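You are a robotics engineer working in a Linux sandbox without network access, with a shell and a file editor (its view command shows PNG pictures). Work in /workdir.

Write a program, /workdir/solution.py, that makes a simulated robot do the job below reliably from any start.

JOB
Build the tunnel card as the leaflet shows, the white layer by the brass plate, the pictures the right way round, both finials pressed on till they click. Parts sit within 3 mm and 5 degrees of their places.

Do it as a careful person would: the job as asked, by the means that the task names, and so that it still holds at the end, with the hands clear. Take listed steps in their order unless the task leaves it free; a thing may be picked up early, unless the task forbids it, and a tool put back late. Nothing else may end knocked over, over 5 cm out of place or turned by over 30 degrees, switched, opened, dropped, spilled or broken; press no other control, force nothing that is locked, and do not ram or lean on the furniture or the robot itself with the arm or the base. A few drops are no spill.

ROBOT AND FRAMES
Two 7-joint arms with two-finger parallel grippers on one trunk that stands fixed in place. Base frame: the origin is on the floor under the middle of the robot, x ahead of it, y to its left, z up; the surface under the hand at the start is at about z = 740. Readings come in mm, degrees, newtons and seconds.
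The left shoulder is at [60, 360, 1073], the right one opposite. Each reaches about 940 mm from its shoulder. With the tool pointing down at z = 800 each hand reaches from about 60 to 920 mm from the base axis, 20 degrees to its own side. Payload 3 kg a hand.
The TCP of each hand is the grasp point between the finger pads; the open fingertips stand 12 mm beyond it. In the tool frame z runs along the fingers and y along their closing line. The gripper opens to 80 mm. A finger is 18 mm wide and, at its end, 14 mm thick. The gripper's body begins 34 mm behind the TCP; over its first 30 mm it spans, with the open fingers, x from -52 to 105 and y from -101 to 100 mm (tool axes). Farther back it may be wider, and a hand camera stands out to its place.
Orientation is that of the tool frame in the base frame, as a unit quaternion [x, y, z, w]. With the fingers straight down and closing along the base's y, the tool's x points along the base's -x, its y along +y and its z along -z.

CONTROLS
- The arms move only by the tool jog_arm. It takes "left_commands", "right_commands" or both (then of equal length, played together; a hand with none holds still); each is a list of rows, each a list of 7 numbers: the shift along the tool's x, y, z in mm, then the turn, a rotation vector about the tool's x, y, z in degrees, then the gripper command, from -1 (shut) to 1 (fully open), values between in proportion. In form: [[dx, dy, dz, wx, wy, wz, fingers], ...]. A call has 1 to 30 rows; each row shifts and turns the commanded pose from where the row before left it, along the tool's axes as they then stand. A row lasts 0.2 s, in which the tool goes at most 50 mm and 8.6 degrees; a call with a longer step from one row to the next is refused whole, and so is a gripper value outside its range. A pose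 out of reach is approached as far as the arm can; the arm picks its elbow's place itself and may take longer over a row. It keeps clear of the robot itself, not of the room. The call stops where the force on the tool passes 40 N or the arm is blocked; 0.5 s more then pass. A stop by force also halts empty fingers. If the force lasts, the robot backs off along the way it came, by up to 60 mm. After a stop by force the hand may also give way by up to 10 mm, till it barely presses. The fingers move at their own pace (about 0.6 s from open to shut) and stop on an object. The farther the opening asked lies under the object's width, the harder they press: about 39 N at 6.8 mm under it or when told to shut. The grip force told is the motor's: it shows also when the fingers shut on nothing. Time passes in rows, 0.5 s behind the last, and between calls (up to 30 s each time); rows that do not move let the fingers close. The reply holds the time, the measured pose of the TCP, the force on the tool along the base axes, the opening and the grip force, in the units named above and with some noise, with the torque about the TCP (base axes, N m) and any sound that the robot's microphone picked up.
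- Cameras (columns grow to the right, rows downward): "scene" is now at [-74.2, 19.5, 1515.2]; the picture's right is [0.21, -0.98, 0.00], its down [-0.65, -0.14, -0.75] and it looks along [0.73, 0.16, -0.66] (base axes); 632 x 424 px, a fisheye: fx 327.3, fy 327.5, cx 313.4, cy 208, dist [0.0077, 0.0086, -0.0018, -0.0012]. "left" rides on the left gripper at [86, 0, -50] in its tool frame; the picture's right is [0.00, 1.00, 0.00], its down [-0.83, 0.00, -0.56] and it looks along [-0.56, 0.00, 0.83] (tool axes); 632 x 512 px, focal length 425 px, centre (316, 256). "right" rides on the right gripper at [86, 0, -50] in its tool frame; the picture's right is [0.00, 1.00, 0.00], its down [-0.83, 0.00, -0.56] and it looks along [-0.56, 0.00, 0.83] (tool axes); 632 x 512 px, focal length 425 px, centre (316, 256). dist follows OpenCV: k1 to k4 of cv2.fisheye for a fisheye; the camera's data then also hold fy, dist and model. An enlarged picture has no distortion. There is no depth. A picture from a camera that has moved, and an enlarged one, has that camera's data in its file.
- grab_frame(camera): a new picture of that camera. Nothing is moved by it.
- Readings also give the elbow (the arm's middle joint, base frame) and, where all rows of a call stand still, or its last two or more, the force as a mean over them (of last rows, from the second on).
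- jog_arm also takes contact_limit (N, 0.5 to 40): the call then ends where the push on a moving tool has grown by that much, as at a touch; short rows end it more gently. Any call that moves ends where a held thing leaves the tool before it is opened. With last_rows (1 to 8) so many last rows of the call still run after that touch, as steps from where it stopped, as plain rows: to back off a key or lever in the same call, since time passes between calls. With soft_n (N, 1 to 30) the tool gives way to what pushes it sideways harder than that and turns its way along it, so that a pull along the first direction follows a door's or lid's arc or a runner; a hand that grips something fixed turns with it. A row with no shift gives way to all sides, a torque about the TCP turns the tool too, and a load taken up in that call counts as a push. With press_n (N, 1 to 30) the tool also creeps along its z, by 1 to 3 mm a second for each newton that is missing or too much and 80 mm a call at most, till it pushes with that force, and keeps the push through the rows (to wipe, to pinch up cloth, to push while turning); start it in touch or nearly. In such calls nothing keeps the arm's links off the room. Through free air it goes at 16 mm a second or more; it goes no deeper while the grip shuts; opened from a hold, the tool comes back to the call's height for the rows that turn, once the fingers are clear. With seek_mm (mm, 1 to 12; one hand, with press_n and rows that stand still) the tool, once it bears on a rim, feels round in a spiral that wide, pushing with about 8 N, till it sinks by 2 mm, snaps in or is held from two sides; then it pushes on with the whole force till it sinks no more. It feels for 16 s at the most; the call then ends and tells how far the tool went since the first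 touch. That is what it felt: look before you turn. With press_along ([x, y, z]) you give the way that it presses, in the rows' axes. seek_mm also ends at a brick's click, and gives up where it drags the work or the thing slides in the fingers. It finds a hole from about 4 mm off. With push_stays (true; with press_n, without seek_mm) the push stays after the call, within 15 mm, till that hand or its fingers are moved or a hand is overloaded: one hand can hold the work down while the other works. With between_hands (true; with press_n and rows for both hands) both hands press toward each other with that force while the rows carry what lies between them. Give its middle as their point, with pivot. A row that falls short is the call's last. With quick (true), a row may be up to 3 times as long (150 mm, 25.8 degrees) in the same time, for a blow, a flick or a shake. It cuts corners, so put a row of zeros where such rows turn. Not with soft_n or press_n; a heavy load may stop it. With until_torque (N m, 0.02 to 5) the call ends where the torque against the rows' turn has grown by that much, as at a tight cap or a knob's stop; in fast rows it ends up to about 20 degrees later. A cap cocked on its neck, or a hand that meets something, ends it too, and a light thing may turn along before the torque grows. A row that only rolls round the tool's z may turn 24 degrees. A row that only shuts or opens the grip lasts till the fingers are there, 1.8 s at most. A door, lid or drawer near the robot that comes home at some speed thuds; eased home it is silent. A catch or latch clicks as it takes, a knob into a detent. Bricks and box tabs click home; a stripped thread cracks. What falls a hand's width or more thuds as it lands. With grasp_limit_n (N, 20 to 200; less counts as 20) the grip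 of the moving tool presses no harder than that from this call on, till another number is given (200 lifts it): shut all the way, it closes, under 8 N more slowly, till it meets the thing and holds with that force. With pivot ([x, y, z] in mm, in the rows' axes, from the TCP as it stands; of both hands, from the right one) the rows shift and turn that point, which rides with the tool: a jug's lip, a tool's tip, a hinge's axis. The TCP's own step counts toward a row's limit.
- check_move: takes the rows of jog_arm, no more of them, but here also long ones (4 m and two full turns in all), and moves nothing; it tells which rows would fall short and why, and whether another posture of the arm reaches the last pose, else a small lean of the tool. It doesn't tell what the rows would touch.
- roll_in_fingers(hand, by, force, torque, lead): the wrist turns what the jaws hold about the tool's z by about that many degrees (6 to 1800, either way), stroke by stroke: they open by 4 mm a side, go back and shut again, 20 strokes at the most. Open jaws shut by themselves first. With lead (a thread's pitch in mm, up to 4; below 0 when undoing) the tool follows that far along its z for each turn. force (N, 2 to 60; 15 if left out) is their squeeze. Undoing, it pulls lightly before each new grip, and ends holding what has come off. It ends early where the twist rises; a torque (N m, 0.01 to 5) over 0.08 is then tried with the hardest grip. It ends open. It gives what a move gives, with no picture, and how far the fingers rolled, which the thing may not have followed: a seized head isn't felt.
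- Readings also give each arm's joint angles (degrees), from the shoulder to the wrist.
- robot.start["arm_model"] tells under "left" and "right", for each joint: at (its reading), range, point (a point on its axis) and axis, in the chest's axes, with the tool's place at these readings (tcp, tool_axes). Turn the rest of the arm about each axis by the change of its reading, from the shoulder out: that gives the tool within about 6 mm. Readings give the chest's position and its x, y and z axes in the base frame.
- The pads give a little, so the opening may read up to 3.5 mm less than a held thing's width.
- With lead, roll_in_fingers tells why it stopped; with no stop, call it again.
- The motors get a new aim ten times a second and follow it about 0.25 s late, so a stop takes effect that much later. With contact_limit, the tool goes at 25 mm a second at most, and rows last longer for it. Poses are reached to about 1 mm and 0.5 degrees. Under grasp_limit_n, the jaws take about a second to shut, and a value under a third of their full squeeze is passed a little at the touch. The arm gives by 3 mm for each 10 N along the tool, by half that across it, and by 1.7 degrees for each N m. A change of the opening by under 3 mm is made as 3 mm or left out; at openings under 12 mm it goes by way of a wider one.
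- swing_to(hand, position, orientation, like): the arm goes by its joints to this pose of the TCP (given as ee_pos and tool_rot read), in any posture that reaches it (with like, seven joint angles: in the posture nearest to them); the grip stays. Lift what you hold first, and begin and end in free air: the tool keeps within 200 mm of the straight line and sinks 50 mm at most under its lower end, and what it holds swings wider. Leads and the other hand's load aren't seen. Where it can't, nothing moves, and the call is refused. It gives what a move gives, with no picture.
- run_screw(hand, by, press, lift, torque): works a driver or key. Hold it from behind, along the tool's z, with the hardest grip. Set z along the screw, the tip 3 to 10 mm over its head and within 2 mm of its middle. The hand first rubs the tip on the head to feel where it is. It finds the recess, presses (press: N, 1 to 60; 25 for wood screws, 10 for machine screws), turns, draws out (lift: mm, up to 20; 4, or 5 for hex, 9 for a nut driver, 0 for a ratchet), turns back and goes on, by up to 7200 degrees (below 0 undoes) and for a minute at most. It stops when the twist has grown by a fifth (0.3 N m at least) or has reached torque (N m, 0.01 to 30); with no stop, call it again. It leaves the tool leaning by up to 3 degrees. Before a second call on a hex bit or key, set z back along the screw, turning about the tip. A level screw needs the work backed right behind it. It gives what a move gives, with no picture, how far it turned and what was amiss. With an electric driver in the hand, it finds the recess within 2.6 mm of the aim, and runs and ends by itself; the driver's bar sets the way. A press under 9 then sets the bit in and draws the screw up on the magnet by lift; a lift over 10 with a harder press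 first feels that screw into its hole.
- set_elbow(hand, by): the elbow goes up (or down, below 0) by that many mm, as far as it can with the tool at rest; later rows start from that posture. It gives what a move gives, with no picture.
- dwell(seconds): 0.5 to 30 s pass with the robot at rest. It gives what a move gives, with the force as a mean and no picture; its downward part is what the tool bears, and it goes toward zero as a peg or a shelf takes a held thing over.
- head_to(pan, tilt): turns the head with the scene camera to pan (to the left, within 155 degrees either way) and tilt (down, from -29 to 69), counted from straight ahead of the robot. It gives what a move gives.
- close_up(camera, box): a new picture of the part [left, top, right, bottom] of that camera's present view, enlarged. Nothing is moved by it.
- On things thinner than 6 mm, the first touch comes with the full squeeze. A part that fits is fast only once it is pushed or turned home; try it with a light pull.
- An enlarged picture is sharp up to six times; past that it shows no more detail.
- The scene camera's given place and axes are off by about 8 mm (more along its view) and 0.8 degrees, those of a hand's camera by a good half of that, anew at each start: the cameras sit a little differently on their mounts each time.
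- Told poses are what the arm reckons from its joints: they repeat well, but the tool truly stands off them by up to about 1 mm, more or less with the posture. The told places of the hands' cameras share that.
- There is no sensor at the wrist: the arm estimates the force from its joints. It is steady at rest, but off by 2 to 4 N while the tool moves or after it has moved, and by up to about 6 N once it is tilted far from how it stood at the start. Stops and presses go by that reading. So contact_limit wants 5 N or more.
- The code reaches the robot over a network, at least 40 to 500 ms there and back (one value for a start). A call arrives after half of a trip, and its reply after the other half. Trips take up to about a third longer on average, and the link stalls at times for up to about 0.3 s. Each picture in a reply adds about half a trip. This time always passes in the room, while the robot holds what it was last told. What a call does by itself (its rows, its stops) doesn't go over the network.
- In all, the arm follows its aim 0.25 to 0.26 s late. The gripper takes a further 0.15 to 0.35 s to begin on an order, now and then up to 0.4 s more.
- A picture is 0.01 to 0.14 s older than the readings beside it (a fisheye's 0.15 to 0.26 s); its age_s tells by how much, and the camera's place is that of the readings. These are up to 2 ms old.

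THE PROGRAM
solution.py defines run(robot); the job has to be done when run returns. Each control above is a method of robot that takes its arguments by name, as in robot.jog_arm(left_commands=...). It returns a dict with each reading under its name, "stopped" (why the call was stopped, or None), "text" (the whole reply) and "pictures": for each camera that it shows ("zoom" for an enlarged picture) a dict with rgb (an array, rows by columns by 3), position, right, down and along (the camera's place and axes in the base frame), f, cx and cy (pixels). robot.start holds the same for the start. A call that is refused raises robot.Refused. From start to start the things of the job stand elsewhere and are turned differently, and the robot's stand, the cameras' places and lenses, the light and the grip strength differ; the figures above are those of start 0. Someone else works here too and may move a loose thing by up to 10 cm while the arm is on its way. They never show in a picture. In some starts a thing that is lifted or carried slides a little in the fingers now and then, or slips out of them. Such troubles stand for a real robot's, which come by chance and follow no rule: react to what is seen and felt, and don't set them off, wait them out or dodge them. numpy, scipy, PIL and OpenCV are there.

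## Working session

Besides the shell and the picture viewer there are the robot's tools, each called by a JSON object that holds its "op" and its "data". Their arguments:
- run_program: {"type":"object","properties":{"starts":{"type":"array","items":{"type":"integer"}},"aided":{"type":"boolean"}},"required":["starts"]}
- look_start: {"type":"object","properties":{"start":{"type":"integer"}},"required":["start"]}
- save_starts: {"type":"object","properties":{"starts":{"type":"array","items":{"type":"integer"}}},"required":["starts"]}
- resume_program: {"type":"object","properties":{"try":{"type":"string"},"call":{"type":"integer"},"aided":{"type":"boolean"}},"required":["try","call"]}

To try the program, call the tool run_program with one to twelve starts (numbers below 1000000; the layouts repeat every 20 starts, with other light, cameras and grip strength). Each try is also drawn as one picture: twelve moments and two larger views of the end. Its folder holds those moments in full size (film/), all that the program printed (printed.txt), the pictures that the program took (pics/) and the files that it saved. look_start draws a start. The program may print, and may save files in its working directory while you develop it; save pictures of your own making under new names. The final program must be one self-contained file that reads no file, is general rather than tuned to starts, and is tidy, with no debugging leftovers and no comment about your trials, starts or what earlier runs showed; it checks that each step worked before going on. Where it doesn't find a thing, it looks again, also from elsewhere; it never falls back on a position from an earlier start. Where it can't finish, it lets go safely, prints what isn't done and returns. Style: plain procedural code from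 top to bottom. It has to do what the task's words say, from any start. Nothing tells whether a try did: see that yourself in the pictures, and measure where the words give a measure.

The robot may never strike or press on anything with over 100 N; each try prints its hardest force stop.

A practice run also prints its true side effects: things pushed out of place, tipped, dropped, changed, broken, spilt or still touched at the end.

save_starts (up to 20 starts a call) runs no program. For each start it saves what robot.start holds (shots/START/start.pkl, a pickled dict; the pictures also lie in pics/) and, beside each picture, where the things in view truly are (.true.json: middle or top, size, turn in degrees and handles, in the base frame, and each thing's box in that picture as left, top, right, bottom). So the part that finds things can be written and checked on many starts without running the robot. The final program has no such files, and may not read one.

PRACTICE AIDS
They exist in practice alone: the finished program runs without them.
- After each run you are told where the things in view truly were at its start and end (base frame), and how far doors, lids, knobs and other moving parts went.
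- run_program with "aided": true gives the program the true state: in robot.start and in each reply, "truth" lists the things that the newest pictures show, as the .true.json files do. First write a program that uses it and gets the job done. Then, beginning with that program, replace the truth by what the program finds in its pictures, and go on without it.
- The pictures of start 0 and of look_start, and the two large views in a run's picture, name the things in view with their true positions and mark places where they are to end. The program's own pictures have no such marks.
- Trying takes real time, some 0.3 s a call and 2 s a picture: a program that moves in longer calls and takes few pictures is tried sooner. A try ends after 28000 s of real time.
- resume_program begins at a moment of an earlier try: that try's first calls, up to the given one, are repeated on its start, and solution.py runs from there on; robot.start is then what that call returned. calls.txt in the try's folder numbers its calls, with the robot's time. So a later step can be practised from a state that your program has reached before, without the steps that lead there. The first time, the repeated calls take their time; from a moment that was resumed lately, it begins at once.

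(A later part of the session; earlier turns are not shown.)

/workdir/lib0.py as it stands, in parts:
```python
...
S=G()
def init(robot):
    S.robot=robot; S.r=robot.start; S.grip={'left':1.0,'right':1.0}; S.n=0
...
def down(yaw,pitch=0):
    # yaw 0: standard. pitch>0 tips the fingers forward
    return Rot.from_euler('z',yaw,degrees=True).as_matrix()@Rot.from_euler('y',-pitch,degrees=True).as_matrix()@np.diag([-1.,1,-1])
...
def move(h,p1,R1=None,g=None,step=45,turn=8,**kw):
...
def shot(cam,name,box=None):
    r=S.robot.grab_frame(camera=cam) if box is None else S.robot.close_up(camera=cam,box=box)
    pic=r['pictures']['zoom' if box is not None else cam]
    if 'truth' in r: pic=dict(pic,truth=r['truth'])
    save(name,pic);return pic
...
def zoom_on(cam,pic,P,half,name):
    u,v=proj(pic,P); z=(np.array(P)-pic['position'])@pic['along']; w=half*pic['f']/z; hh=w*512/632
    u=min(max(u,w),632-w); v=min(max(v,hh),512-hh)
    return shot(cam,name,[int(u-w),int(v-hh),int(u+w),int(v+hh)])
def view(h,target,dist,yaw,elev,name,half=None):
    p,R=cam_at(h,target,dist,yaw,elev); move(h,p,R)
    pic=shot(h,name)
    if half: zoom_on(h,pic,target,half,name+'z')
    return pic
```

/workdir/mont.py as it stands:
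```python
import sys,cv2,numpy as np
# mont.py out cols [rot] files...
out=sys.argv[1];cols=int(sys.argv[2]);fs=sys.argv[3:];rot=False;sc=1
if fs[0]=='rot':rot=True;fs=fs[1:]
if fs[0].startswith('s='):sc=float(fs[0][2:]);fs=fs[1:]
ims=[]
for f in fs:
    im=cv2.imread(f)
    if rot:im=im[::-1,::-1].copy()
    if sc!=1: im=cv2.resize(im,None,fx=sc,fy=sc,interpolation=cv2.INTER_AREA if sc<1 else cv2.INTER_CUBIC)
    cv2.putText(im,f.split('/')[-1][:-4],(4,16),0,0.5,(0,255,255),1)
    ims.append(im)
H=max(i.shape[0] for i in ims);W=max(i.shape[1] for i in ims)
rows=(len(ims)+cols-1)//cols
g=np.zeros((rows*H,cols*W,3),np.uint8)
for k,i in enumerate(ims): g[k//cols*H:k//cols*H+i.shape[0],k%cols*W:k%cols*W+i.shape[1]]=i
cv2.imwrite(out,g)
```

View /workdir/v/a.png

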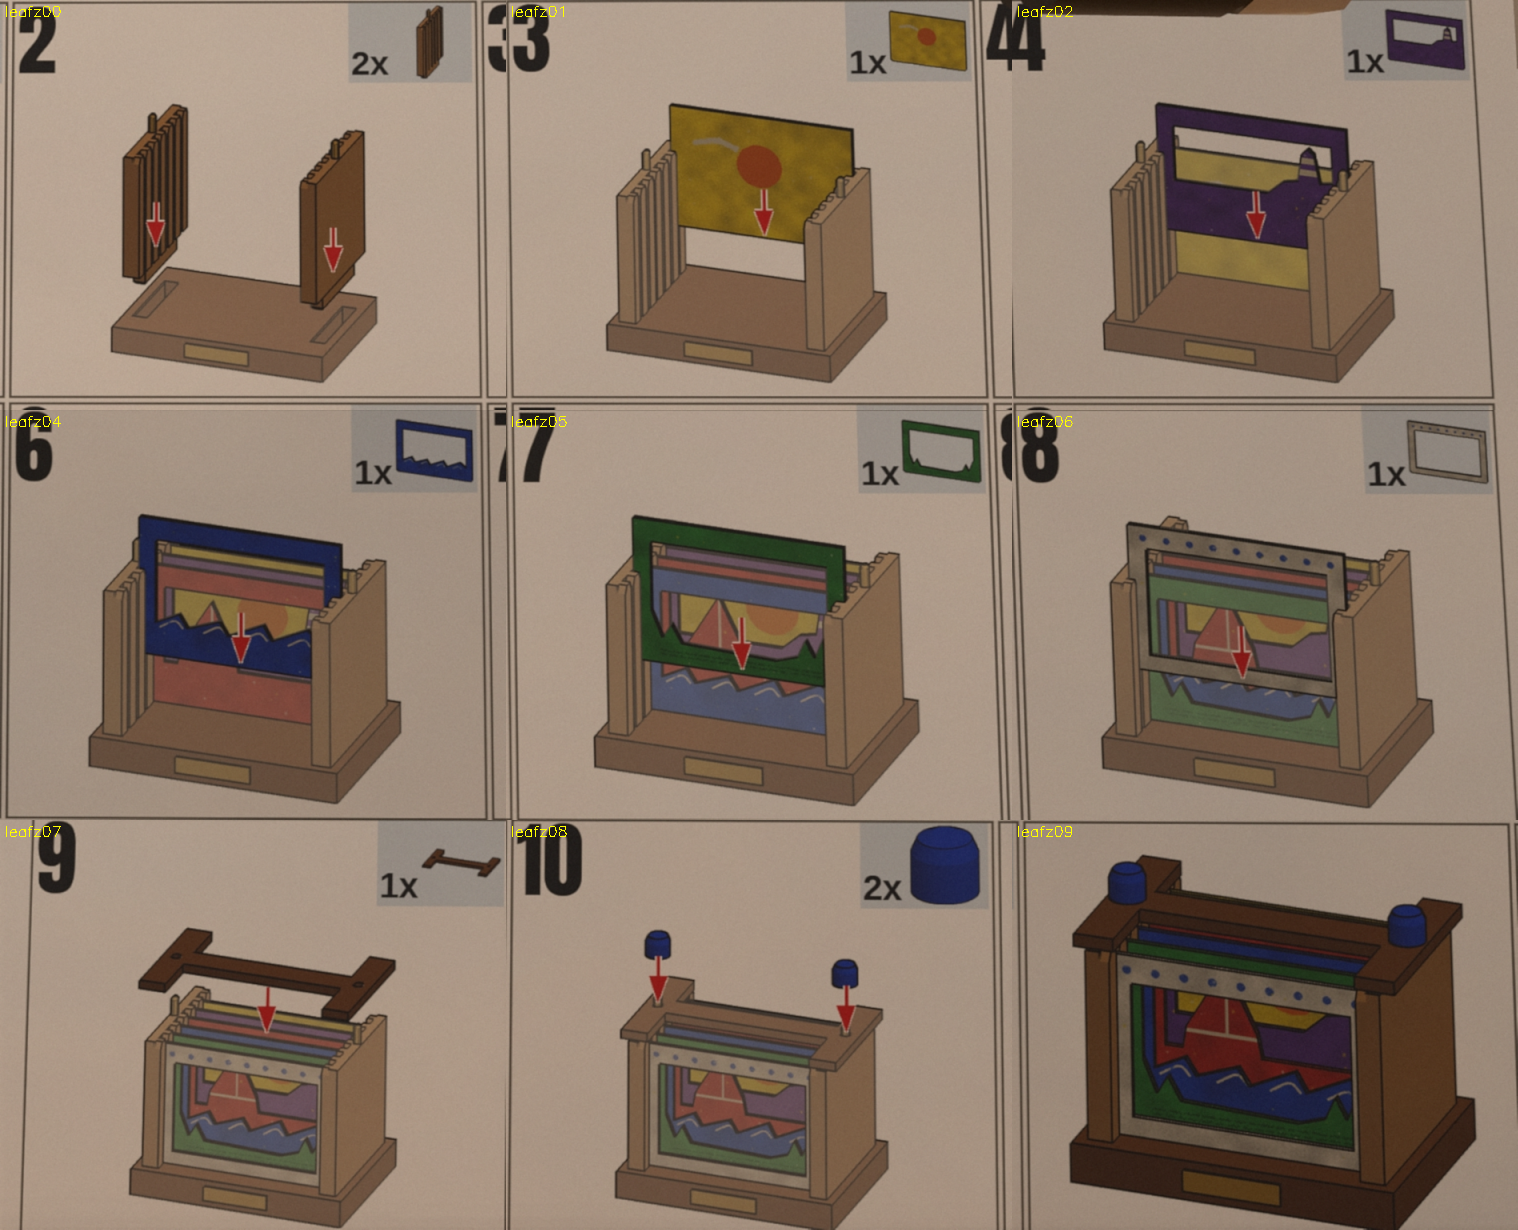

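View /workdir/v/b.png

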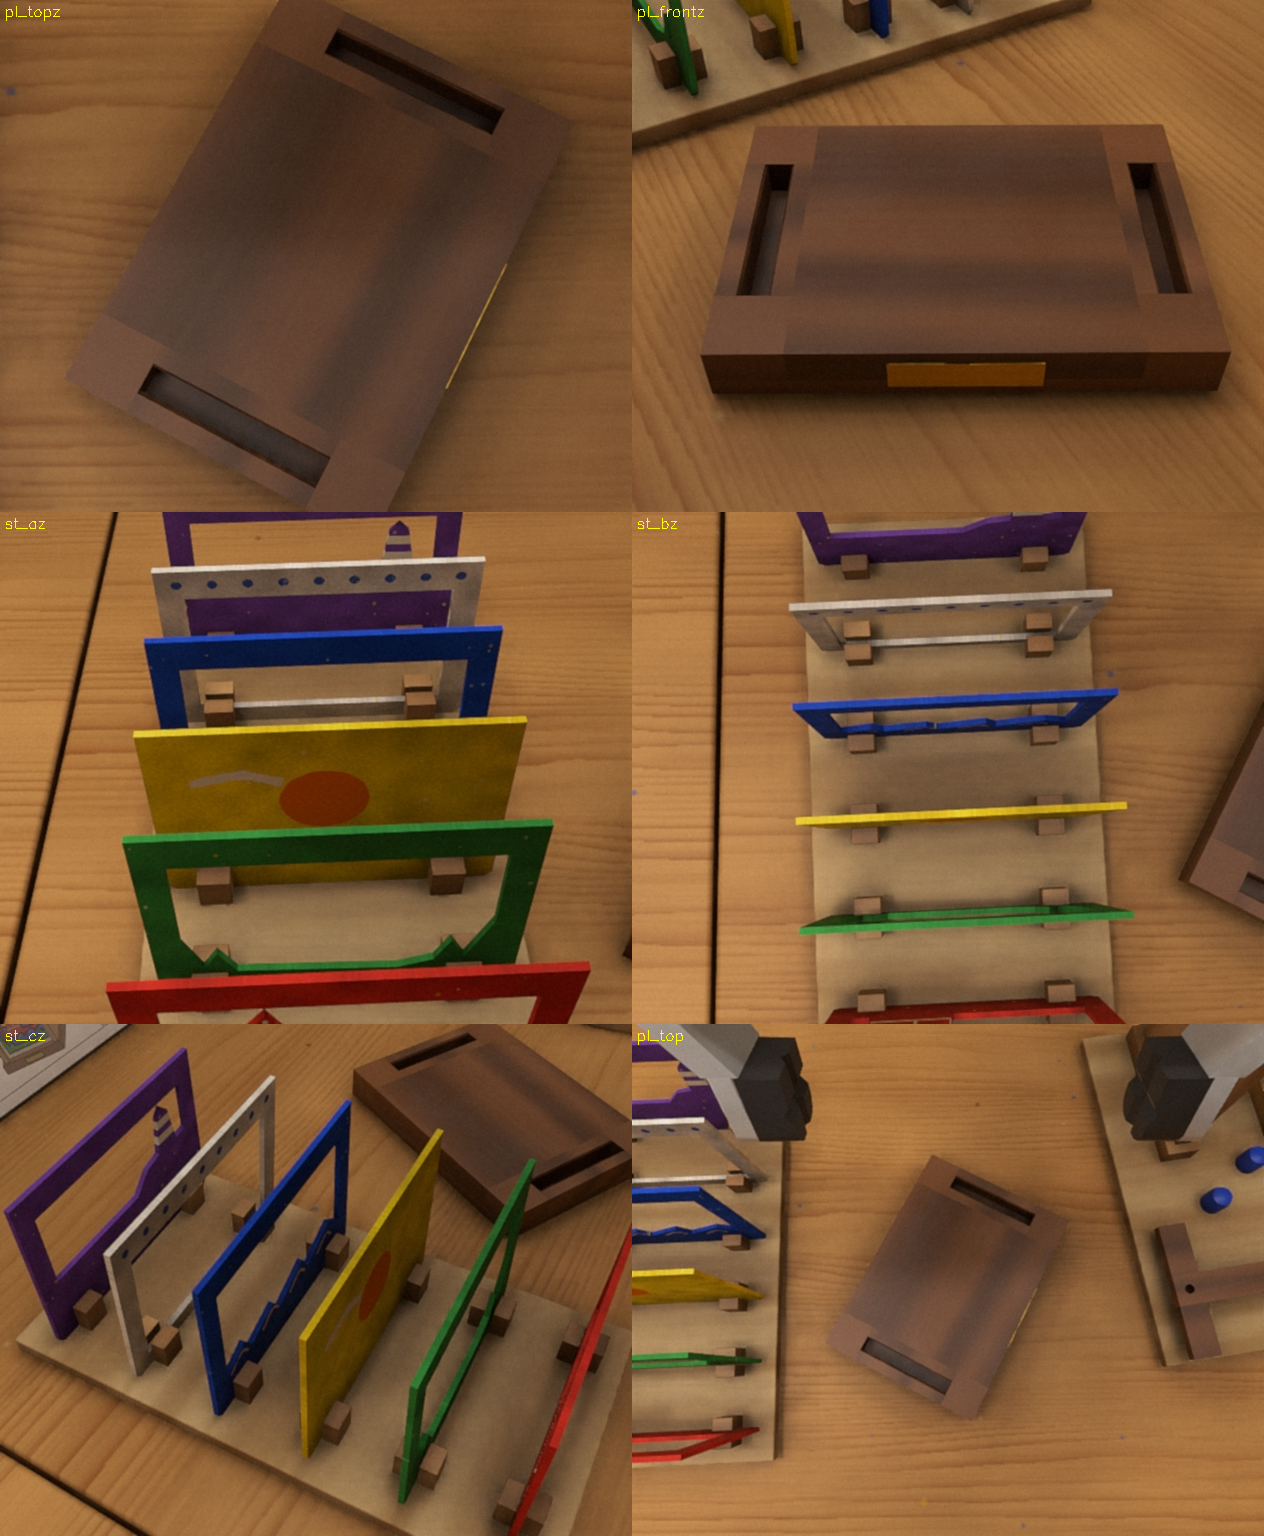

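View /workdir/v/c.png

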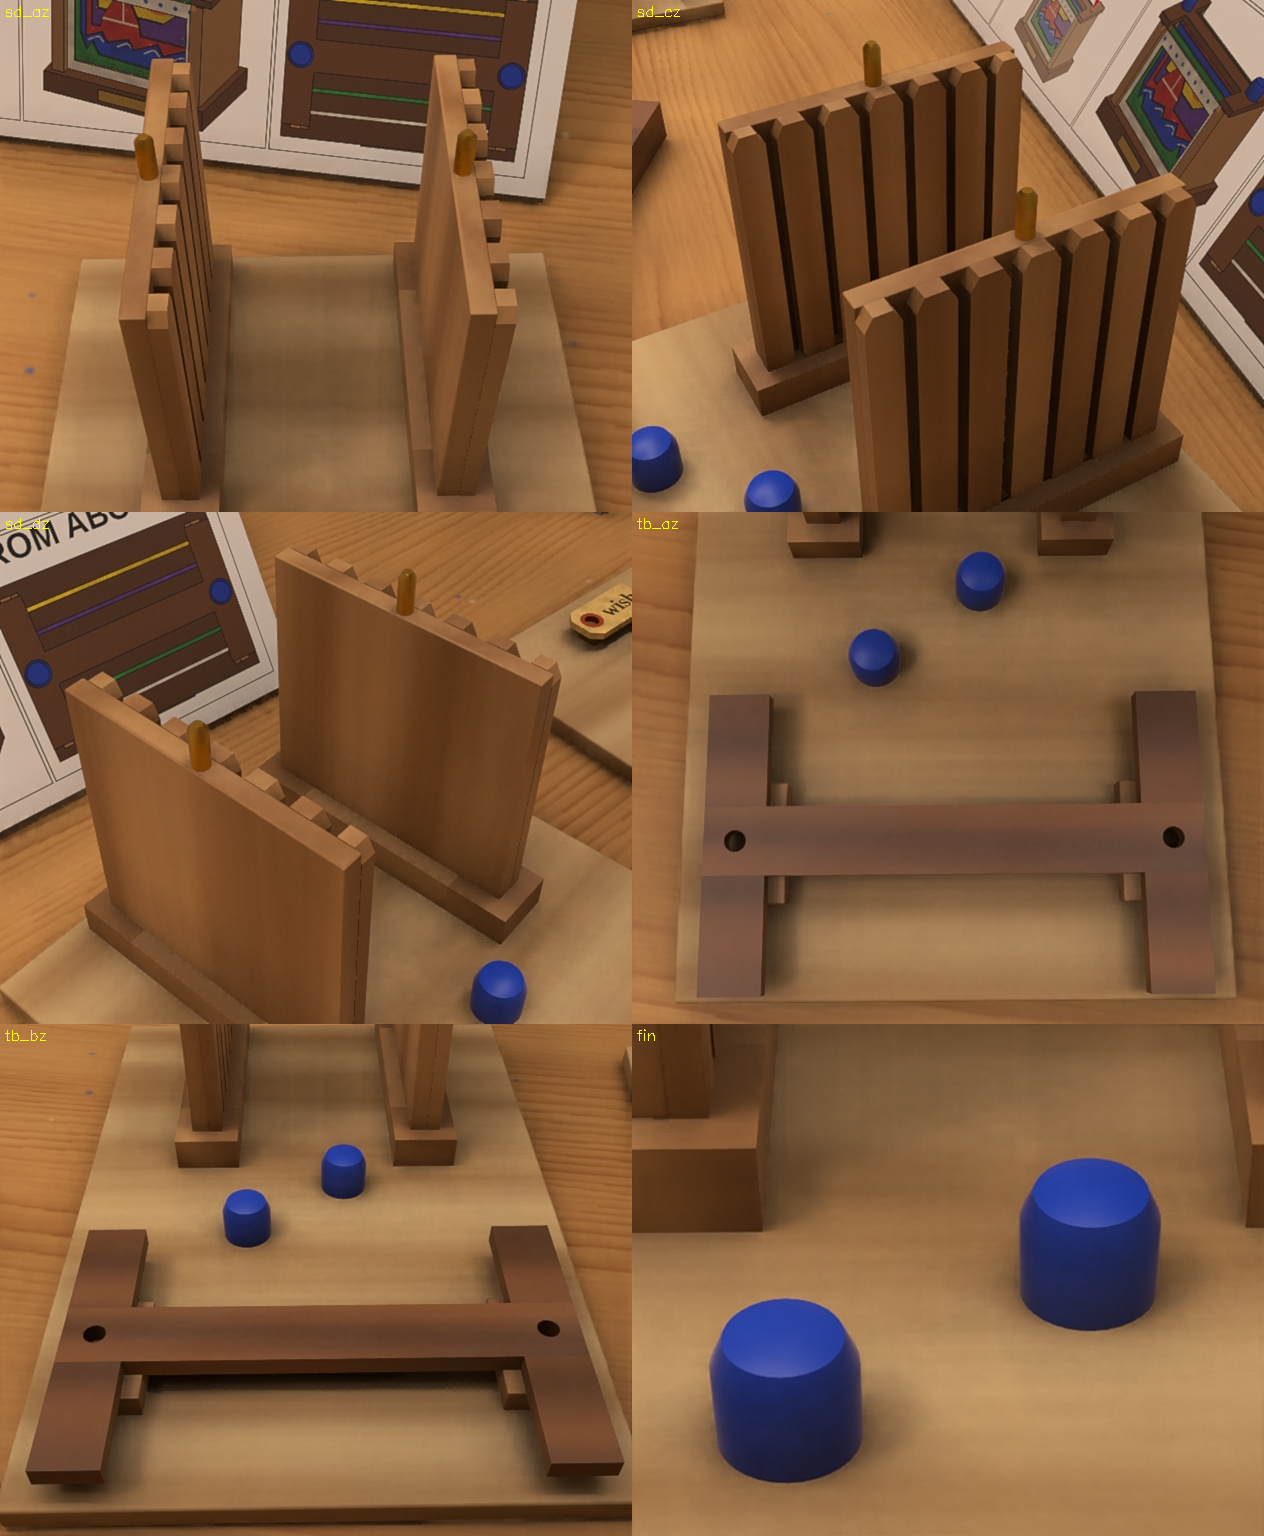

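```bash
cd /workdir; python3 - <<'E'
import pickle,numpy as np
from scipy.spatial.transform import Rotation as Rot
for i in range(20):
    s=pickle.load(open(f'shots/{i}/start.pkl','rb'))
    o=f'{i} '
    for h in ['left','right']:
        p=s['pictures'][h];R=Rot.from_quat(s[h+'_tool_rot']).as_matrix()
        o+=f"{h} {s[h+'_ee_pos']} {s[h+'_tool_rot']} f{p['f']} {p['cx']},{p['cy']} {'dist' in p} {(R.T@(p['position']-s[h+'_ee_pos'])).round(1)} {(R.T@p['along']).round(3)} | "
    p=s['pictures']['scene']
    print(o,p['f'],p['rgb'].shape,s['head pan, tilt'],s['chest position'])
E
python3 -c "import cv2,scipy,numpy;print(cv2.__version__,scipy.__version__,numpy.__version__, hasattr(cv2,'SIFT_create'))"; python3 -c "import matplotlib; print(matplotlib.__version__)"
```

```text
0 left [588.1, 360.4, 1068.3] [0.0, 1.0, 0.0, 0.0] f425.1 316.0,256.0 False [ 86.2  -0.2 -51.2] [-0.561  0.     0.828] | right [517.9, -192.7, 1003.9] [-0.001, 1.0, 0.0, 0.0] f425.1 316.0,256.0 False [ 86.1   0.4 -50. ] [-0.561 -0.001  0.828] |  327.3 (424, 632, 3) [12.2, 41.5] [0.0, 0.1, 1073.0]
1 left [597.8, 224.1, 1045.2] [0.0, 1.0, 0.0, 0.0] f425.1 316.0,256.0 False [ 86.3  -0.4 -51.1] [-0.561  0.001  0.828] | right [582.8, -242.3, 1091.3] [0.0, 1.0, 0.0, 0.0] f425.1 316.0,256.0 False [ 85.9   0.2 -50.2] [-0.561  0.001  0.828] |  327.3 (424, 632, 3) [-13.0, 38.0] [-0.1, 0.2, 1073.0]
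2 left [529.4, 238.2, 1079.2] [-0.002, 1.0, -0.001, 0.0] f425.1 316.0,256.0 False [ 85.7  -0.1 -50.4] [-0.562  0.     0.827] | right [589.5, -122.6, 1060.0] [-0.001, 1.0, 0.0, 0.0] f425.1 316.0,256.0 False [ 86.5   0.3 -50.4] [-0.562 -0.     0.827] |  327.3 (424, 632, 3) [-4.7, 51.9] [0.0, 0.1, 1072.9]
3 left [582.8, 379.2, 1046.1] [0.0, 1.0, 0.0, 0.0] f425.1 316.0,256.0 False [ 86.3   0.  -51. ] [-0.562  0.     0.827] | right [618.5, -141.2, 997.3] [0.0, 1.0, 0.0, 0.0] f425.1 316.0,256.0 False [ 86.4  -0.3 -50.3] [-0.562  0.     0.827] |  327.3 (424, 632, 3) [5.7, 54.4] [0.0, -0.2, 1072.8]
4 left [566.5, 376.5, 994.3] [0.0, 1.0, 0.0, 0.0] f425.1 316.0,256.0 False [ 86.3   0.1 -51.2] [-0.563 -0.     0.827] | right [511.0, -138.7, 1083.4] [0.0, 1.0, 0.0, 0.0] f425.1 316.0,256.0 False [ 86.3  -0.4 -50.3] [-0.562  0.     0.827] |  327.3 (424, 632, 3) [3.9, 51.2] [0.0, -0.2, 1073.0]
5 left [571.7, 388.1, 1051.6] [0.001, 1.0, 0.0, 0.001] f425.1 316.0,256.0 False [ 85.9  -0.1 -51.1] [-0.561 -0.002  0.828] | right [529.3, -122.5, 1083.8] [0.0, 1.0, 0.001, 0.0] f425.1 316.0,256.0 False [ 85.9   0.1 -50.5] [-0.561 -0.002  0.828] |  327.3 (424, 632, 3) [-4.4, 39.0] [0.0, 0.1, 1073.1]
6 left [543.5, 152.0, 1008.9] [0.0, 1.0, 0.0, 0.0] f425.1 316.0,256.0 False [ 86.4   0.2 -51. ] [-0.562 -0.001  0.827] | right [453.1, -255.1, 1031.9] [0.0, 1.0, 0.0, 0.001] f425.1 316.0,256.0 False [ 85.9   0.2 -50.2] [-0.561  0.     0.828] |  327.3 (424, 632, 3) [12.6, 29.3] [-0.0, -0.1, 1073.1]
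7 left [595.3, 264.0, 1046.8] [-0.002, 1.0, 0.0, 0.0] f425.1 316.0,256.0 False [ 86.    0.  -50.9] [-0.562 -0.     0.827] | right [640.1, -272.2, 1027.4] [0.0, 1.0, 0.0, 0.0] f425.1 316.0,256.0 False [ 86.3   0.4 -50.1] [-0.562  0.001  0.827] |  327.3 (424, 632, 3) [15.7, 51.8] [-0.1, -0.3, 1072.9]
8 left [539.5, 369.4, 1026.8] [0.0, 1.0, 0.0, 0.0] f425.1 316.0,256.0 False [ 86.6  -0.1 -50.8] [-0.562  0.     0.827] | right [513.3, -117.6, 1057.1] [-0.001, 1.0, 0.0, 0.001] f425.1 316.0,256.0 False [ 85.9  -0.2 -50.3] [-0.562  0.     0.827] |  327.3 (424, 632, 3) [-4.6, 48.2] [0.1, 0.1, 1073.0]
9 left [500.8, 310.0, 999.6] [0.0, 1.0, 0.0, 0.0] f425.1 316.0,256.0 False [ 86.1  -0.3 -51. ] [-0.561 -0.001  0.828] | right [626.5, -126.1, 1017.3] [0.0, 1.0, -0.001, 0.0] f425.1 316.0,256.0 False [ 86.1   0.6 -50.4] [-0.56  -0.     0.828] |  327.3 (424, 632, 3) [-1.2, 50.1] [0.0, 0.1, 1073.0]
10 left [432.7, 293.8, 1070.8] [-0.001, 1.0, 0.0, 0.0] f425.1 316.0,256.0 False [ 85.7   0.1 -51.2] [-0.562  0.     0.827] | right [500.6, -121.7, 1023.2] [0.0, 1.0, 0.0, 0.0] f425.1 316.0,256.0 False [ 86.5  -0.1 -50.4] [-0.562  0.001  0.827] |  327.3 (424, 632, 3) [3.9, 38.9] [-0.0, -0.1, 1072.9]
11 left [421.1, 317.6, 1054.2] [0.0, 1.0, 0.0, 0.0] f425.1 316.0,256.0 False [ 86.4  -0.5 -51. ] [-0.562  0.     0.827] | right [687.5, -113.4, 1001.3] [0.0, 1.0, 0.0, 0.0] f425.1 316.0,256.0 False [ 86.    0.1 -50.5] [-0.562 -0.     0.827] |  327.3 (424, 632, 3) [8.6, 52.1] [0.1, 0.0, 1073.0]
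12 left [611.4, 214.1, 994.1] [0.0, 1.0, 0.001, -0.001] f425.1 316.0,256.0 False [ 85.8  -0.2 -50.8] [-0.563 -0.002  0.827] | right [611.9, -200.8, 1082.8] [0.001, 1.0, -0.001, 0.001] f425.1 316.0,256.0 False [ 85.8   0.4 -50.3] [-0.561 -0.     0.828] |  327.3 (424, 632, 3) [-11.5, 38.5] [-0.1, 0.1, 1073.0]
13 left [529.0, 333.5, 1021.3] [0.0, 1.0, 0.0, 0.0] f425.1 316.0,256.0 False [ 86.1   0.  -51.1] [-0.562  0.001  0.827] | right [411.0, -590.6, 1073.3] [0.0, 1.0, 0.0, 0.0] f425.1 316.0,256.0 False [ 86.    0.6 -50.2] [-0.562  0.     0.827] |  327.3 (424, 632, 3) [14.1, 32.7] [0.1, 0.1, 1073.0]
14 left [556.9, 170.9, 1025.7] [-0.001, 1.0, 0.0, 0.0] f425.1 316.0,256.0 False [ 86.1   0.4 -50.9] [-0.562  0.     0.827] | right [610.7, -264.5, 991.8] [-0.001, 1.0, 0.0, 0.001] f425.1 316.0,256.0 False [ 86.2   0.2 -50.2] [-0.561  0.001  0.828] |  327.3 (424, 632, 3) [-14.6, 28.1] [-0.1, -0.0, 1073.1]
15 left [483.2, 260.7, 1050.5] [-0.001, 1.0, 0.0, 0.0] f425.1 316.0,256.0 False [ 86.6   0.2 -51. ] [-0.563  0.     0.827] | right [543.1, -232.1, 1037.0] [-0.001, 1.0, 0.0, 0.0] f425.1 316.0,256.0 False [ 86.4  -0.1 -50.2] [-0.563  0.     0.826] |  327.3 (424, 632, 3) [-17.9, 58.3] [0.0, -0.0, 1073.2]
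16 left [523.4, 299.3, 1023.4] [-0.001, 1.0, 0.0, 0.0] f425.1 316.0,256.0 False [ 86.1  -0.  -51.2] [-0.563 -0.001  0.826] | right [620.8, -241.3, 998.2] [0.0, 1.0, 0.0, -0.001] f425.1 316.0,256.0 False [ 86.4   0.1 -50.1] [-0.564 -0.     0.826] |  327.3 (424, 632, 3) [-3.2, 38.1] [-0.0, -0.0, 1073.0]
17 left [520.6, 231.5, 1087.7] [0.0, 1.0, 0.0, -0.001] f425.1 316.0,256.0 False [ 86.1   0.  -51. ] [-0.561  0.001  0.828] | right [602.6, -281.5, 990.4] [0.0, 1.0, 0.0, 0.0] f425.1 316.0,256.0 False [ 85.9   0.2 -50.4] [-0.562  0.001  0.828] |  327.3 (424, 632, 3) [11.6, 31.1] [0.1, -0.0, 1072.9]
18 left [541.5, 320.3, 1017.8] [0.0, 1.0, 0.0, 0.001] f425.1 316.0,256.0 False [ 86.   -0.1 -50.7] [-0.563 -0.     0.827] | right [589.6, -124.6, 1008.4] [0.0, 1.0, 0.0, 0.0] f425.1 316.0,256.0 False [ 86.3   0.3 -50.2] [-0.562  0.     0.827] |  327.3 (424, 632, 3) [3.1, 52.4] [0.3, 0.1, 1072.9]
19 left [566.5, 274.7, 1024.5] [0.0, 1.0, 0.0, 0.001] f425.1 316.0,256.0 False [ 86.4  -0.2 -51.3] [-0.562  0.     0.827] | right [609.6, -179.9, 989.3] [0.0, 1.0, 0.0, 0.0] f425.1 316.0,256.0 False [ 85.8   0.3 -50.2] [-0.561  0.001  0.828] |  327.3 (424, 632, 3) [-6.5, 54.1] [-0.1, -0.0, 1072.8]
4.12.0 1.16.1 2.3.5 TrueTraceback (most recent call last):
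  File "<string>", line 1, in <module>
    import matplotlib; print(matplotlib.__version__)
    ^^^^^^^^^^^^^^^^^
ModuleNotFoundError: No module named 'matplotlib'
```

```bash
cd /workdir; cat > geo.py <<'E'
import numpy as np, cv2, pickle
from scipy.spatial.transform import Rotation as Rot
def load(p): return pickle.load(open(p,'rb'))
def camR(pic):
    M=np.stack([pic['right'],pic['down'],pic['along']],1); return Rot.from_matrix(M).as_matrix()
def cam(pic,cal=None):
    R=camR(pic);C=np.array(pic['position'],float)
    if cal is not None:
        C=C+R@cal[:3];R=R@Rot.from_rotvec(cal[3:6],degrees=True).as_matrix()
    return C,R
def proj(pic,P,cal=None):
    C,R=cam(pic,cal);d=(np.asarray(P,float)-C)@R
    f=pic['f']*(1+(cal[6]/100 if cal is not None and len(cal)>6 else 0))
    return np.stack([pic['cx']+f*d[...,0]/d[...,2],pic['cy']+f*d[...,1]/d[...,2]],-1)
def Rz(a): return Rot.from_euler('z',a,degrees=True).as_matrix()
def ortho(pic,O,ex,ey,xr,yr,s,cal=None,grid=10):
    xs=np.arange(xr[0],xr[1],1/s)+.5/s;ys=np.arange(yr[1],yr[0],-1/s)-.5/s
    X,Y=np.meshgrid(xs,ys);P=np.array(O,float)+X[...,None]*np.array(ex)+Y[...,None]*np.array(ey)
    uv=(proj(pic,P,cal)-.5).astype(np.float32)
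    im=cv2.remap(pic['rgb'],uv[...,0],uv[...,1],cv2.INTER_CUBIC)[:,:,::-1].copy()
    if grid:
        for x in range(int(np.ceil(xr[0]/grid))*grid,int(xr[1])+1,grid):
            for y in range(int(np.ceil(yr[0]/grid))*grid,int(yr[1])+1,grid):
                cv2.circle(im,(int((x-xr[0])*s),int((yr[1]-y)*s)),1,(0,255,0),-1)
            cv2.putText(im,str(x),(int((x-xr[0])*s)-8,10),0,0.35,(0,255,255),1)
        for y in range(int(np.ceil(yr[0]/grid))*grid,int(yr[1])+1,grid):
            cv2.putText(im,str(y),(0,int((yr[1]-y)*s)+3),0,0.35,(0,255,255),1)
    return im
E
cat lib0.py > solution.py; cat >> solution.py <<'E'

def run(robot):
    init(robot)
    move('right',[480,-450,1100])
    T=[680,22,755]
    for i,(d,yaw,el) in enumerate([(260,0,60),(260,-60,60),(260,-120,65),(260,-170,70),(260,60,60),(200,-30,45),(330,-30,75),(180,-90,75)]):
        view('left',T,d,yaw,el,f'pL{i}',95)
    move('left',[600,100,1050]);move('left',[480,450,1100],down(0))
    for i,(d,yaw,el) in enumerate([(260,0,60),(260,60,60),(260,120,65),(260,170,70),(260,90,60),(200,30,45),(330,-30,65),(180,62,75)]):
        view('right',T,d,yaw,el,f'pR{i}',95)
    move('right',[600,-100,1050],down(0))
    for i,(d,yaw,el) in enumerate([(220,9,56),(220,50,56),(220,99,50),(200,99,65),(220,-30,56),(220,-70,50),(170,9,65)]):
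        view('right',[827,-171,835],d,yaw,el,f'sR{i}',70)
    for i,(d,yaw,el) in enumerate([(220,9,56),(220,60,56),(220,99,60),(220,-40,56),(200,9,75)]):
        view('right',[700,-190,760],d,yaw,el,f'tR{i}',90)
    # fingers
    move('right',[550,-100,950],down(0))
    for g in [1,0,-0.5,-0.75,-1]:
        move('right',[550,-100,950],down(0),g)
        S.r=robot.dwell(seconds=1)
        print(g,S.r['right_width'])
        shot('right',f'fing{int(g*100)}')
    shot('right','fingz',[216,350,416,512])
    # look at the right fingers with the left camera
    move('right',[550,-100,950],down(0),-0.5)
    view('left',[550,-100,975],330,-90,15,'gr_a',70)
    move('right',[550,-100,950],down(90),-0.5)
    pic=shot('left','gr_b');zoom_on('left',pic,[550,-100,975],70,'gr_bz')
E
```

```text
(no output)
```

{"op": "run_program", "data": {"starts": [0], "aided": true}}

```text
start 0: the program crashed; ended at 145 s after 109 calls; force stops 0; side effects: none; picture: runs/005_start0/film.png
truly, at the start (base frame, mm): tunnel card plinth middle [680.0, 22.0, 750.0], turned -28.0 degrees; yellow sky layer middle [668.0, 206.0, 791.0], turned -88.0 degrees; purple cliff layer middle [794.0, 212.0, 791.0], turned -88.0 degrees; red boat layer middle [584.0, 203.0, 791.0], turned -88.0 degrees; blue wave layer middle [710.0, 208.0, 791.0], turned -88.0 degrees; green dune layer middle [628.0, 205.0, 791.0], turned -88.0 degrees; white window layer middle [750.0, 210.0, 791.0], turned -88.0 degrees; grooved side middle [821.0, -132.0, 806.0], turned -81.0 degrees; grooved side middle [833.0, -211.0, 806.0], turned -81.0 degrees; top bar middle [683.0, -194.0, 760.0], turned -81.0 degrees; blue finial middle [736.0, -162.0, 756.0], turned -81.0 degrees; blue finial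 middle [766.0, -191.0, 756.0], turned 79.0 degrees; number five card middle [658.0, -353.0, 762.0], turned -90.0 degrees; frame rest middle [760.0, -182.0, 750.0], turned -81.0 degrees; number eight card middle [744.0, -353.0, 762.0], turned -90.0 degrees; layer stand middle [689.0, 207.0, 751.0], turned -88.0 degrees
truly, at the end (base frame, mm): tunnel card plinth middle [680.0, 22.0, 750.0], turned -28.0 degrees; yellow sky layer middle [668.0, 206.0, 791.0], turned -88.0 degrees; purple cliff layer middle [794.0, 212.0, 791.0], turned -88.0 degrees; red boat layer middle [584.0, 203.0, 791.0], turned -88.0 degrees; blue wave layer middle [710.0, 208.0, 791.0], turned -88.0 degrees; green dune layer middle [628.0, 205.0, 791.0], turned -88.0 degrees; white window layer middle [750.0, 210.0, 791.0], turned -88.0 degrees; grooved side middle [821.0, -132.0, 806.0], turned -81.0 degrees; grooved side middle [833.0, -211.0, 806.0], turned -81.0 degrees; top bar middle [683.0, -194.0, 760.0], turned -81.0 degrees; blue finial middle [736.0, -162.0, 756.0], turned -81.0 degrees; blue finial middle [766.0, -191.0, 756.0], turned 79.0 degrees; frame rest middle [760.0, -182.0, 750.0], turned -81.0 degrees; layer stand middle [689.0, 207.0, 751.0], turned -88.0 degrees; number five card middle [658.0, -353.0, 762.0], turned -90.0 degrees; number eight card middle [744.0, -353.0, 762.0], turned -90.0 degrees
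 [135.7, -82.6, -91.8, 95.8, -85.8, 90.0, -47.5] pics []
right at [ 671.5 -165.7  891.9] err [-0.2  0.5 -0.3] [-0.39  0.04 -0.13] j [136.8, -81.4, -92.8, 100.4, -82.1, 86.0, 96.9] pics []
right at [ 713.1 -188.5  878.2] err [ 0.  -0.6  0.5] [ 0.51 -0.12  0.22] j [152.5, -83.6, -94.8, 69.5, -71.7, 103.4, 33.4] pics []
right at [550.3 -99.8 949. ] err [ 0.3  0.2 -1. ] [-0.46 -0.23 -0.46] j [134.1, -79.8, -84.0, 118.3, -78.5, 90.8, 73.3] pics []
right at [550.6 -99.4 950.5] err [0.6 0.6 0.5] [0.11 0.23 0.23] j [133.9, -80.1, -83.8, 118.2, -78.1, 90.7, 72.4] pics []
1 79.9
right at [549.4 -99.9 950.5] err [-0.6  0.1  0.5] [0.11 0.23 0.23] j [133.8, -80.1, -83.8, 118.4, -78.1, 90.7, 72.5] pics []
0 40.1
right at [ 550.2 -100.3  949.3] err [ 0.2 -0.3 -0.7] [ 0.23 -0.11 -0.23] j [133.6, -80.0, -84.0, 118.6, -78.4, 90.3, 73.0] pics []
-0.5 19.9
right at [ 550.4 -100.3  950.3] err [ 0.4 -0.3  0.3] [-0.34 -0.23 -0.23] j [133.9, -79.7, -83.9, 118.4, -78.3, 90.6, 73.1] pics []
-0.75 10.1
right at [549.9 -99.2 950.3] err [-0.1  0.8  0.3] [ 0.23 -0.11  0.23] j [133.8, -79.9, -83.9, 118.5, -78.3, 90.3, 72.7] pics []
-1 0.0
right at [ 549.2 -100.6  949.4] err [-0.8 -0.6 -0.6] [ 0.23 -0.11  0.23] j [133.5, -79.9, -84.0, 118.8, -78.3, 90.2, 72.7] pics []
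left at [ 594.4  116.4 1052.4] err [ 44.4  -4.4 -26.6] [  1.25  68.07 158.42] j [-38.5, 98.1, 117.3, 108.4, -88.4, 112.5, -208.9] pics []
Traceback (most recent call last):
  File "solution.py", line 82, in run
    view('left',[550,-100,975],330,-90,15,'gr_a',70)
    ~~~~^^^^^^^^^^^^^^^^^^^^^^^^^^^^^^^^^^^^^^^^^^^^
  File "solution.py", line 55, in view
    if half: zoom_on(h,pic,target,half,name+'z')
             ~~~~~~~^^^^^^^^^^^^^^^^^^^^^^^^^^^^
  File "solution.py", line 51, in zoom_on
    return shot(cam,name,[int(u-w),int(v-hh),int(u+w),int(v+hh)])
  File "solution.py", line 40, in shot
    r=S.robot.grab_frame(camera=cam) if box is None else S.robot.close_up(camera=cam,box=box)
                                                         ~~~~~~~~~~~~~~~~^^^^^^^^^^^^^^^^^^^^
Refused: -501 is not a number from 0 to 632
```

```bash
cd /workdir; cut -c1-150 runs/005_start0/printed.txt | head -32; R=runs/005_start0; python3 mont.py v/a.png 3 rot s=0.7 $R/fing100.png $R/fing-75.png $R/fingz.png $R/sR0.png $R/sR3z.png $R/sR6z.png
```

```text
right at [ 479.6 -450.  1100.1] err [-0.4  0.   0.1] [0.11 0.   0.  ] j [1.3, -22.4, -12.2, 137.2, -5.1, 64.8, -7.9] pics []
left at [632.2  21.9 923.7] err [-0.2 -0.1 -0.4] [ 0.11  0.14 -0.  ] j [20.5, 31.7, 11.3, 95.7, -4.6, 57.0, 33.0] pics []
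left at [656.6  63.5 924. ] err [ 0.4  0.3 -0.1] [ 0.02  0.26 -0.15] j [11.2, 32.8, 18.6, 95.2, -14.3, 58.1, -24.8] pics []
left at [696.1  49.9 928. ] err [-0.3 -0.4  0.4] [-0.16 -0.15  0.31] j [8.8, 39.0, 24.3, 86.7, -28.2, 59.6, -76.6] pics []
left at [696.9  25.5 929.5] err [-0.4  0.5 -0.3] [ 0.05  0.04 -0.17] j [3.1, 38.1, 31.3, 93.4, -38.2, 47.3, -118.2] pics []
left at [665.6 -10.  925.6] err [9.4 9.2 1.5] [-2.13 -1.5  26.82] j [-21.8, 86.3, 92.8, 86.3, -85.6, 87.1, -208.6] pics []
left at [665.6  -9.9 925.6] err [ 26.6 -55.6  62. ] [-11.6   16.17 115.68] j [-21.8, 86.3, 92.8, 86.3, -85.6, 87.1, -208.6] pics []
left at [665.6  -9.9 925.6] err [  3.2 -42.1 -72.7] [  5.49 -15.37 116.54] j [-21.8, 86.3, 92.8, 86.3, -85.6, 87.1, -208.6] pics []
left at [665.6  -9.9 925.6] err [-14.4 -13.5  72.2] [ -3.78 -20.7  175.95] j [-21.8, 86.3, 92.8, 86.3, -85.6, 87.1, -208.6] pics []
left at [ 600.1   99.6 1050.3] err [ 0.1 -0.4  0.3] [0. 0. 0.] j [-43.6, 77.3, 104.0, 107.0, -72.9, 93.4, -206.9] pics []
left at [ 594.8  116.  1052.1] err [ 114.8 -334.   -47.9] [-5.76  2.88 82.53] j [-38.2, 98.6, 117.7, 108.4, -89.0, 113.0, -208.9] pics []
right at [631.7  13.2 922.6] err [-0.7 -8.8 -1.5] [ 1.48 -0.2  -0.28] j [160.1, -74.0, -97.6, 87.3, -69.4, 83.8, 65.0] pics []
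right at [656.2 -15.9 928.4] err [0.  3.3 4.3] [-1.35  0.03  0.24] j [161.0, -76.3, -94.6, 82.9, -76.1, 92.5, 2.7] pics []
right at [657.2 -15.3 928.4] err [-39.2  -9.    0.8] [  3.64  -0.83 -57.43] j [161.4, -76.1, -94.9, 82.6, -76.4, 92.8, 0.7] pics []
right at [657.9 -15.1 928.2] err [-39.4 -34.1  -1.6] [   9.23    3.36 -106.77] j [161.6, -76.1, -94.9, 82.4, -76.5, 92.8, 0.1] pics []
right at [680.1 -25.1 923.8] err [ 0.1  0.5 -0.3] [0.29 0.42 0.39] j [160.8, -78.5, -93.8, 80.5, -79.6, 91.7, -29.6] pics []
right at [639.2  -1.3 863.7] err [0.2 0.4 0.1] [-0.21 -0.07 -0.8 ] j [152.0, -82.1, -97.8, 99.8, -91.2, 73.1, 43.1] pics []
right at [639.3  -1.4 863.7] err [  13.2  -54.5 -127.4] [ -0.23 -20.9   58.94] j [152.0, -82.1, -97.7, 99.8, -91.1, 73.2, 42.8] pics []
right at [639.3  -1.4 863.8] err [-49.3 -39.7  10.4] [ 21.72 -21.22 -31.17] j [151.9, -82.2, -97.7, 99.8, -91.0, 73.1, 42.3] pics []
right at [ 600.5 -100.1 1049.6] err [ 0.5 -0.1 -0.4] [ 0.   -0.11  0.  ] j [138.6, -69.6, -80.0, 103.7, -68.0, 94.4, 64.9] pics []
right at [ 790.1 -177.2  967.4] err [-0.4 -0.4  0.2] [-0.03  0.47  0.18] j [156.0, -77.1, -93.6, 63.1, -76.6, 93.2, 29.8] pics []
right at [ 803.4 -198.3  967.3] err [0.2 1.  0.1] [ 0.02 -0.22  0.05] j [155.8, -77.7, -93.4, 60.6, -77.8, 93.1, -13.6] pics []
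right at [ 834.9 -221.7  963. ] err [-0.  -0.7  0.4] [-0.03 -0.14 -0.07] j [161.2, -80.8, -92.0, 45.5, -76.6, 93.1, -71.6] pics []
right at [ 831.4 -206.3  958.9] err [  3.2 -28.    5.6] [ 9.08  1.33 -0.23] j [163.6, -81.4, -90.7, 45.9, -83.3, 95.4, -68.8] pics []
right at [ 794.8 -151.4  967. ] err [-0.2  1.1 -0.2] [ 0.03 -0.23 -0.13] j [160.1, -78.8, -92.0, 59.2, -79.4, 93.9, 69.6] pics []
right at [ 801.2 -139.9  965.6] err [ -8.5 -16.4   3. ] [ 2.52  2.06 22.79] j [163.6, -80.5, -89.9, 55.8, -84.9, 95.6, 86.8] pics []
right at [ 801.4 -142.6  964.1] err [-30.8  27.6  38. ] [ -4.09 -10.74 -53.81] j [163.5, -80.7, -89.8, 55.3, -84.5, 95.8, 84.0] pics []
right at [ 663.7 -195.9  892. ] err [ 0.2 -0.1 -0.2] [ 0.13 -0.09  0.06] j [131.6, -82.7, -91.5, 104.3, -83.2, 86.7, 46.5] pics []
right at [ 682. -222.  892.] err [ 0.5  0.  -0.2] [-0.24  0.29  0.26] j [131.1, -83.2, -91.4, 101.2, -83.6, 87.9, -8.1] pics []
right at [ 704.2 -217.4  894.2] err [-0.1 -0.1 -0.3] [ 0.2   0.01 -0.15] j [135.7, -82.6, -91.8, 95.8, -85.8, 90.0, -47.5] pics []
right at [ 671.5 -165.7  891.9] err [-0.2  0.5 -0.3] [-0.39  0.04 -0.13] j [136.8, -81.4, -92.8, 100.4, -82.1, 86.0, 96.9] pics []
right at [ 713.1 -188.5  878.2] err [ 0.  -0.6  0.5] [ 0.51 -0.12  0.22] j [152.5, -83.6, -94.8, 69.5, -71.7, 103.4, 33.4] pics []
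```

View /workdir/v/a.png

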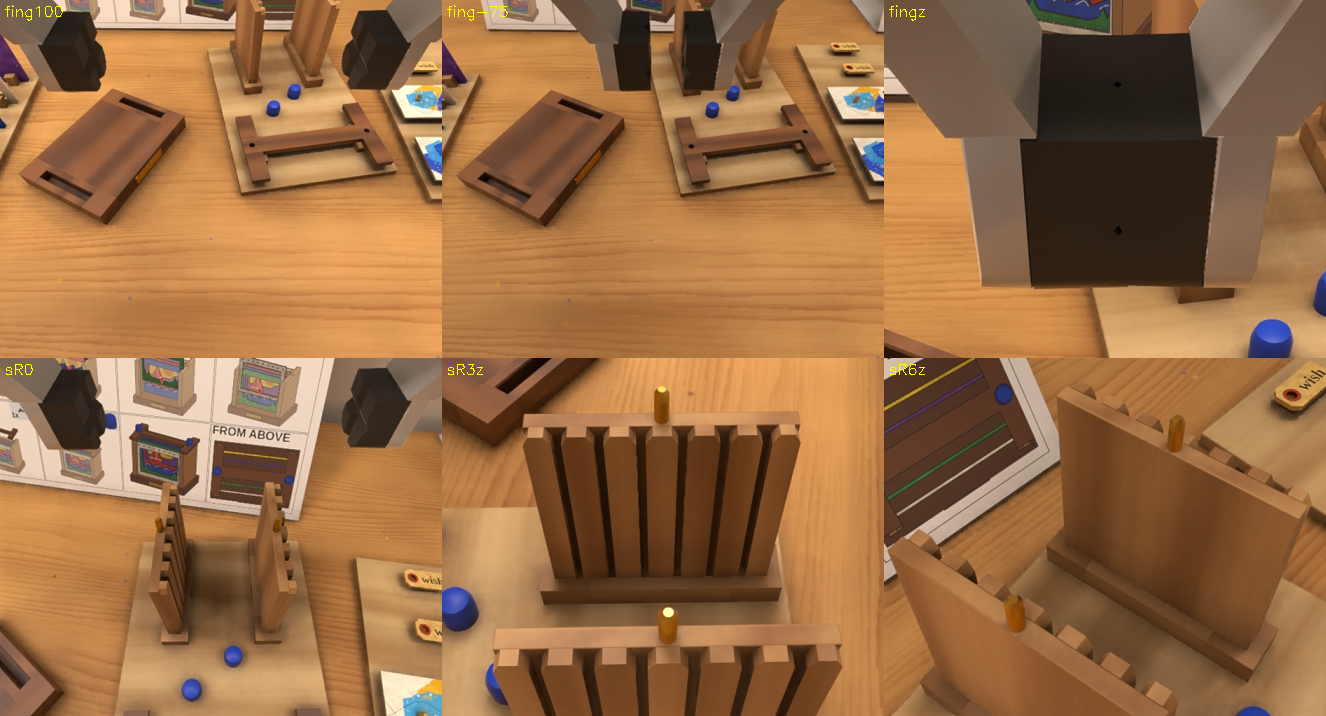

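```bash
cd /workdir; cat > fit0.py <<'E'
from geo import *
from scipy.optimize import least_squares
from scipy.ndimage import map_coordinates
def prep(pic,sig=0.8):
    if 'L' not in pic:
        pic['L']=cv2.GaussianBlur(np.log(pic['rgb'].astype(np.float32)+12),(0,0),sig)
    return pic['L']
def pieces(segs,ln):
    # returns list (seg index, t0,t1)
    out=[]
    for i,(a,b) in enumerate(segs):
        L=np.linalg.norm(np.array(b)-a);n=max(1,int(round(L/ln)));m=min(0.2,1.0/L)
        for k in range(n): out.append((i,m+(1-2*m)*k/n,m+(1-2*m)*(k+1)/n))
    return np.array(out)
def ends(segs,pc):
    s=np.array(segs,float)[pc[:,0].astype(int)]
    return s[:,0]+(s[:,1]-s[:,0])*pc[:,1:2],s[:,0]+(s[:,1]-s[:,0])*pc[:,2:3]
def measure(pic,A,B,cal,r):
    L=prep(pic);a=proj(pic,A,cal);b=proj(pic,B,cal);d=b-a;ln=np.linalg.norm(d,axis=1);d=d/ln[:,None];n=np.stack([-d[:,1],d[:,0]],1)
    ts=np.linspace(0,1,9);os_=np.arange(-r-1,r+1.01,0.5)
    P=a[:,None,None]+(b-a)[:,None,None]*ts[None,:,None,None]+n[:,None,None]*os_[None,None,:,None]-0.5
    H,W=L.shape[:2]
    ok=(P[...,0].min((1,2))>1)&(P[...,0].max((1,2))<W-2)&(P[...,1].min((1,2))>1)&(P[...,1].max((1,2))<H-2)&(ln>2)
    V=np.stack([map_coordinates(L[...,c],[P[...,1],P[...,0]],order=1,mode='nearest') for c in range(3)],-1).mean(1)
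    g=np.linalg.norm(V[:,2:]-V[:,:-2],axis=-1);o=os_[1:-1]
    k=np.argmax(g*np.exp(-0.5*(o/r)**2),1);kk=np.clip(k,1,len(o)-2);i=np.arange(len(k))
    y0,y1,y2=g[i,kk-1],g[i,kk],g[i,kk+1];off=o[kk]+0.5*np.clip(0.5*(y0-y2)/np.minimum(y0-2*y1+y2,-1e-6),-1,1)
    ok&=(k==kk)&(y1>0.03)
    return (a+b)/2+n*off[:,None],n,y1,ok
def draw(pic,A,B,cal,s=2):
    im=cv2.resize(pic['rgb'][:,:,::-1],None,fx=s,fy=s,interpolation=cv2.INTER_CUBIC)
    for a,b in zip(proj(pic,A,cal),proj(pic,B,cal)):
        for t in (0.25,0.75):
            p=(a+(b-a)*t)*s-0.5
            if abs(p).max()<5000: cv2.circle(im,(int(round(p[0])),int(round(p[1]))),1,(0,255,0),-1)
    return im
def rect(x0,x1,y0,y1,z):
    return [((x0,y0,z),(x1,y0,z)),((x1,y0,z),(x1,y1,z)),((x1,y1,z),(x0,y1,z)),((x0,y1,z),(x0,y0,z))]
E
python3 - <<'E'
import sys;sys.path.insert(0,'/workdir')
from fit0 import *
R='/workdir/runs/005_start0/'
ex=Rz(-28)[:,0];ey=Rz(-28)[:,1]
ims=[ortho(load(R+n+'.pkl'),[680,22,760],ex,ey,(-85,85),(-65,65),4) for n in ['pL0z','pL2z','pR0z','pR4z']]
cv2.imwrite('/workdir/v/a.png',np.vstack([np.hstack(ims[:2]),np.hstack(ims[2:])]))
E
```

```text
(no output)
```

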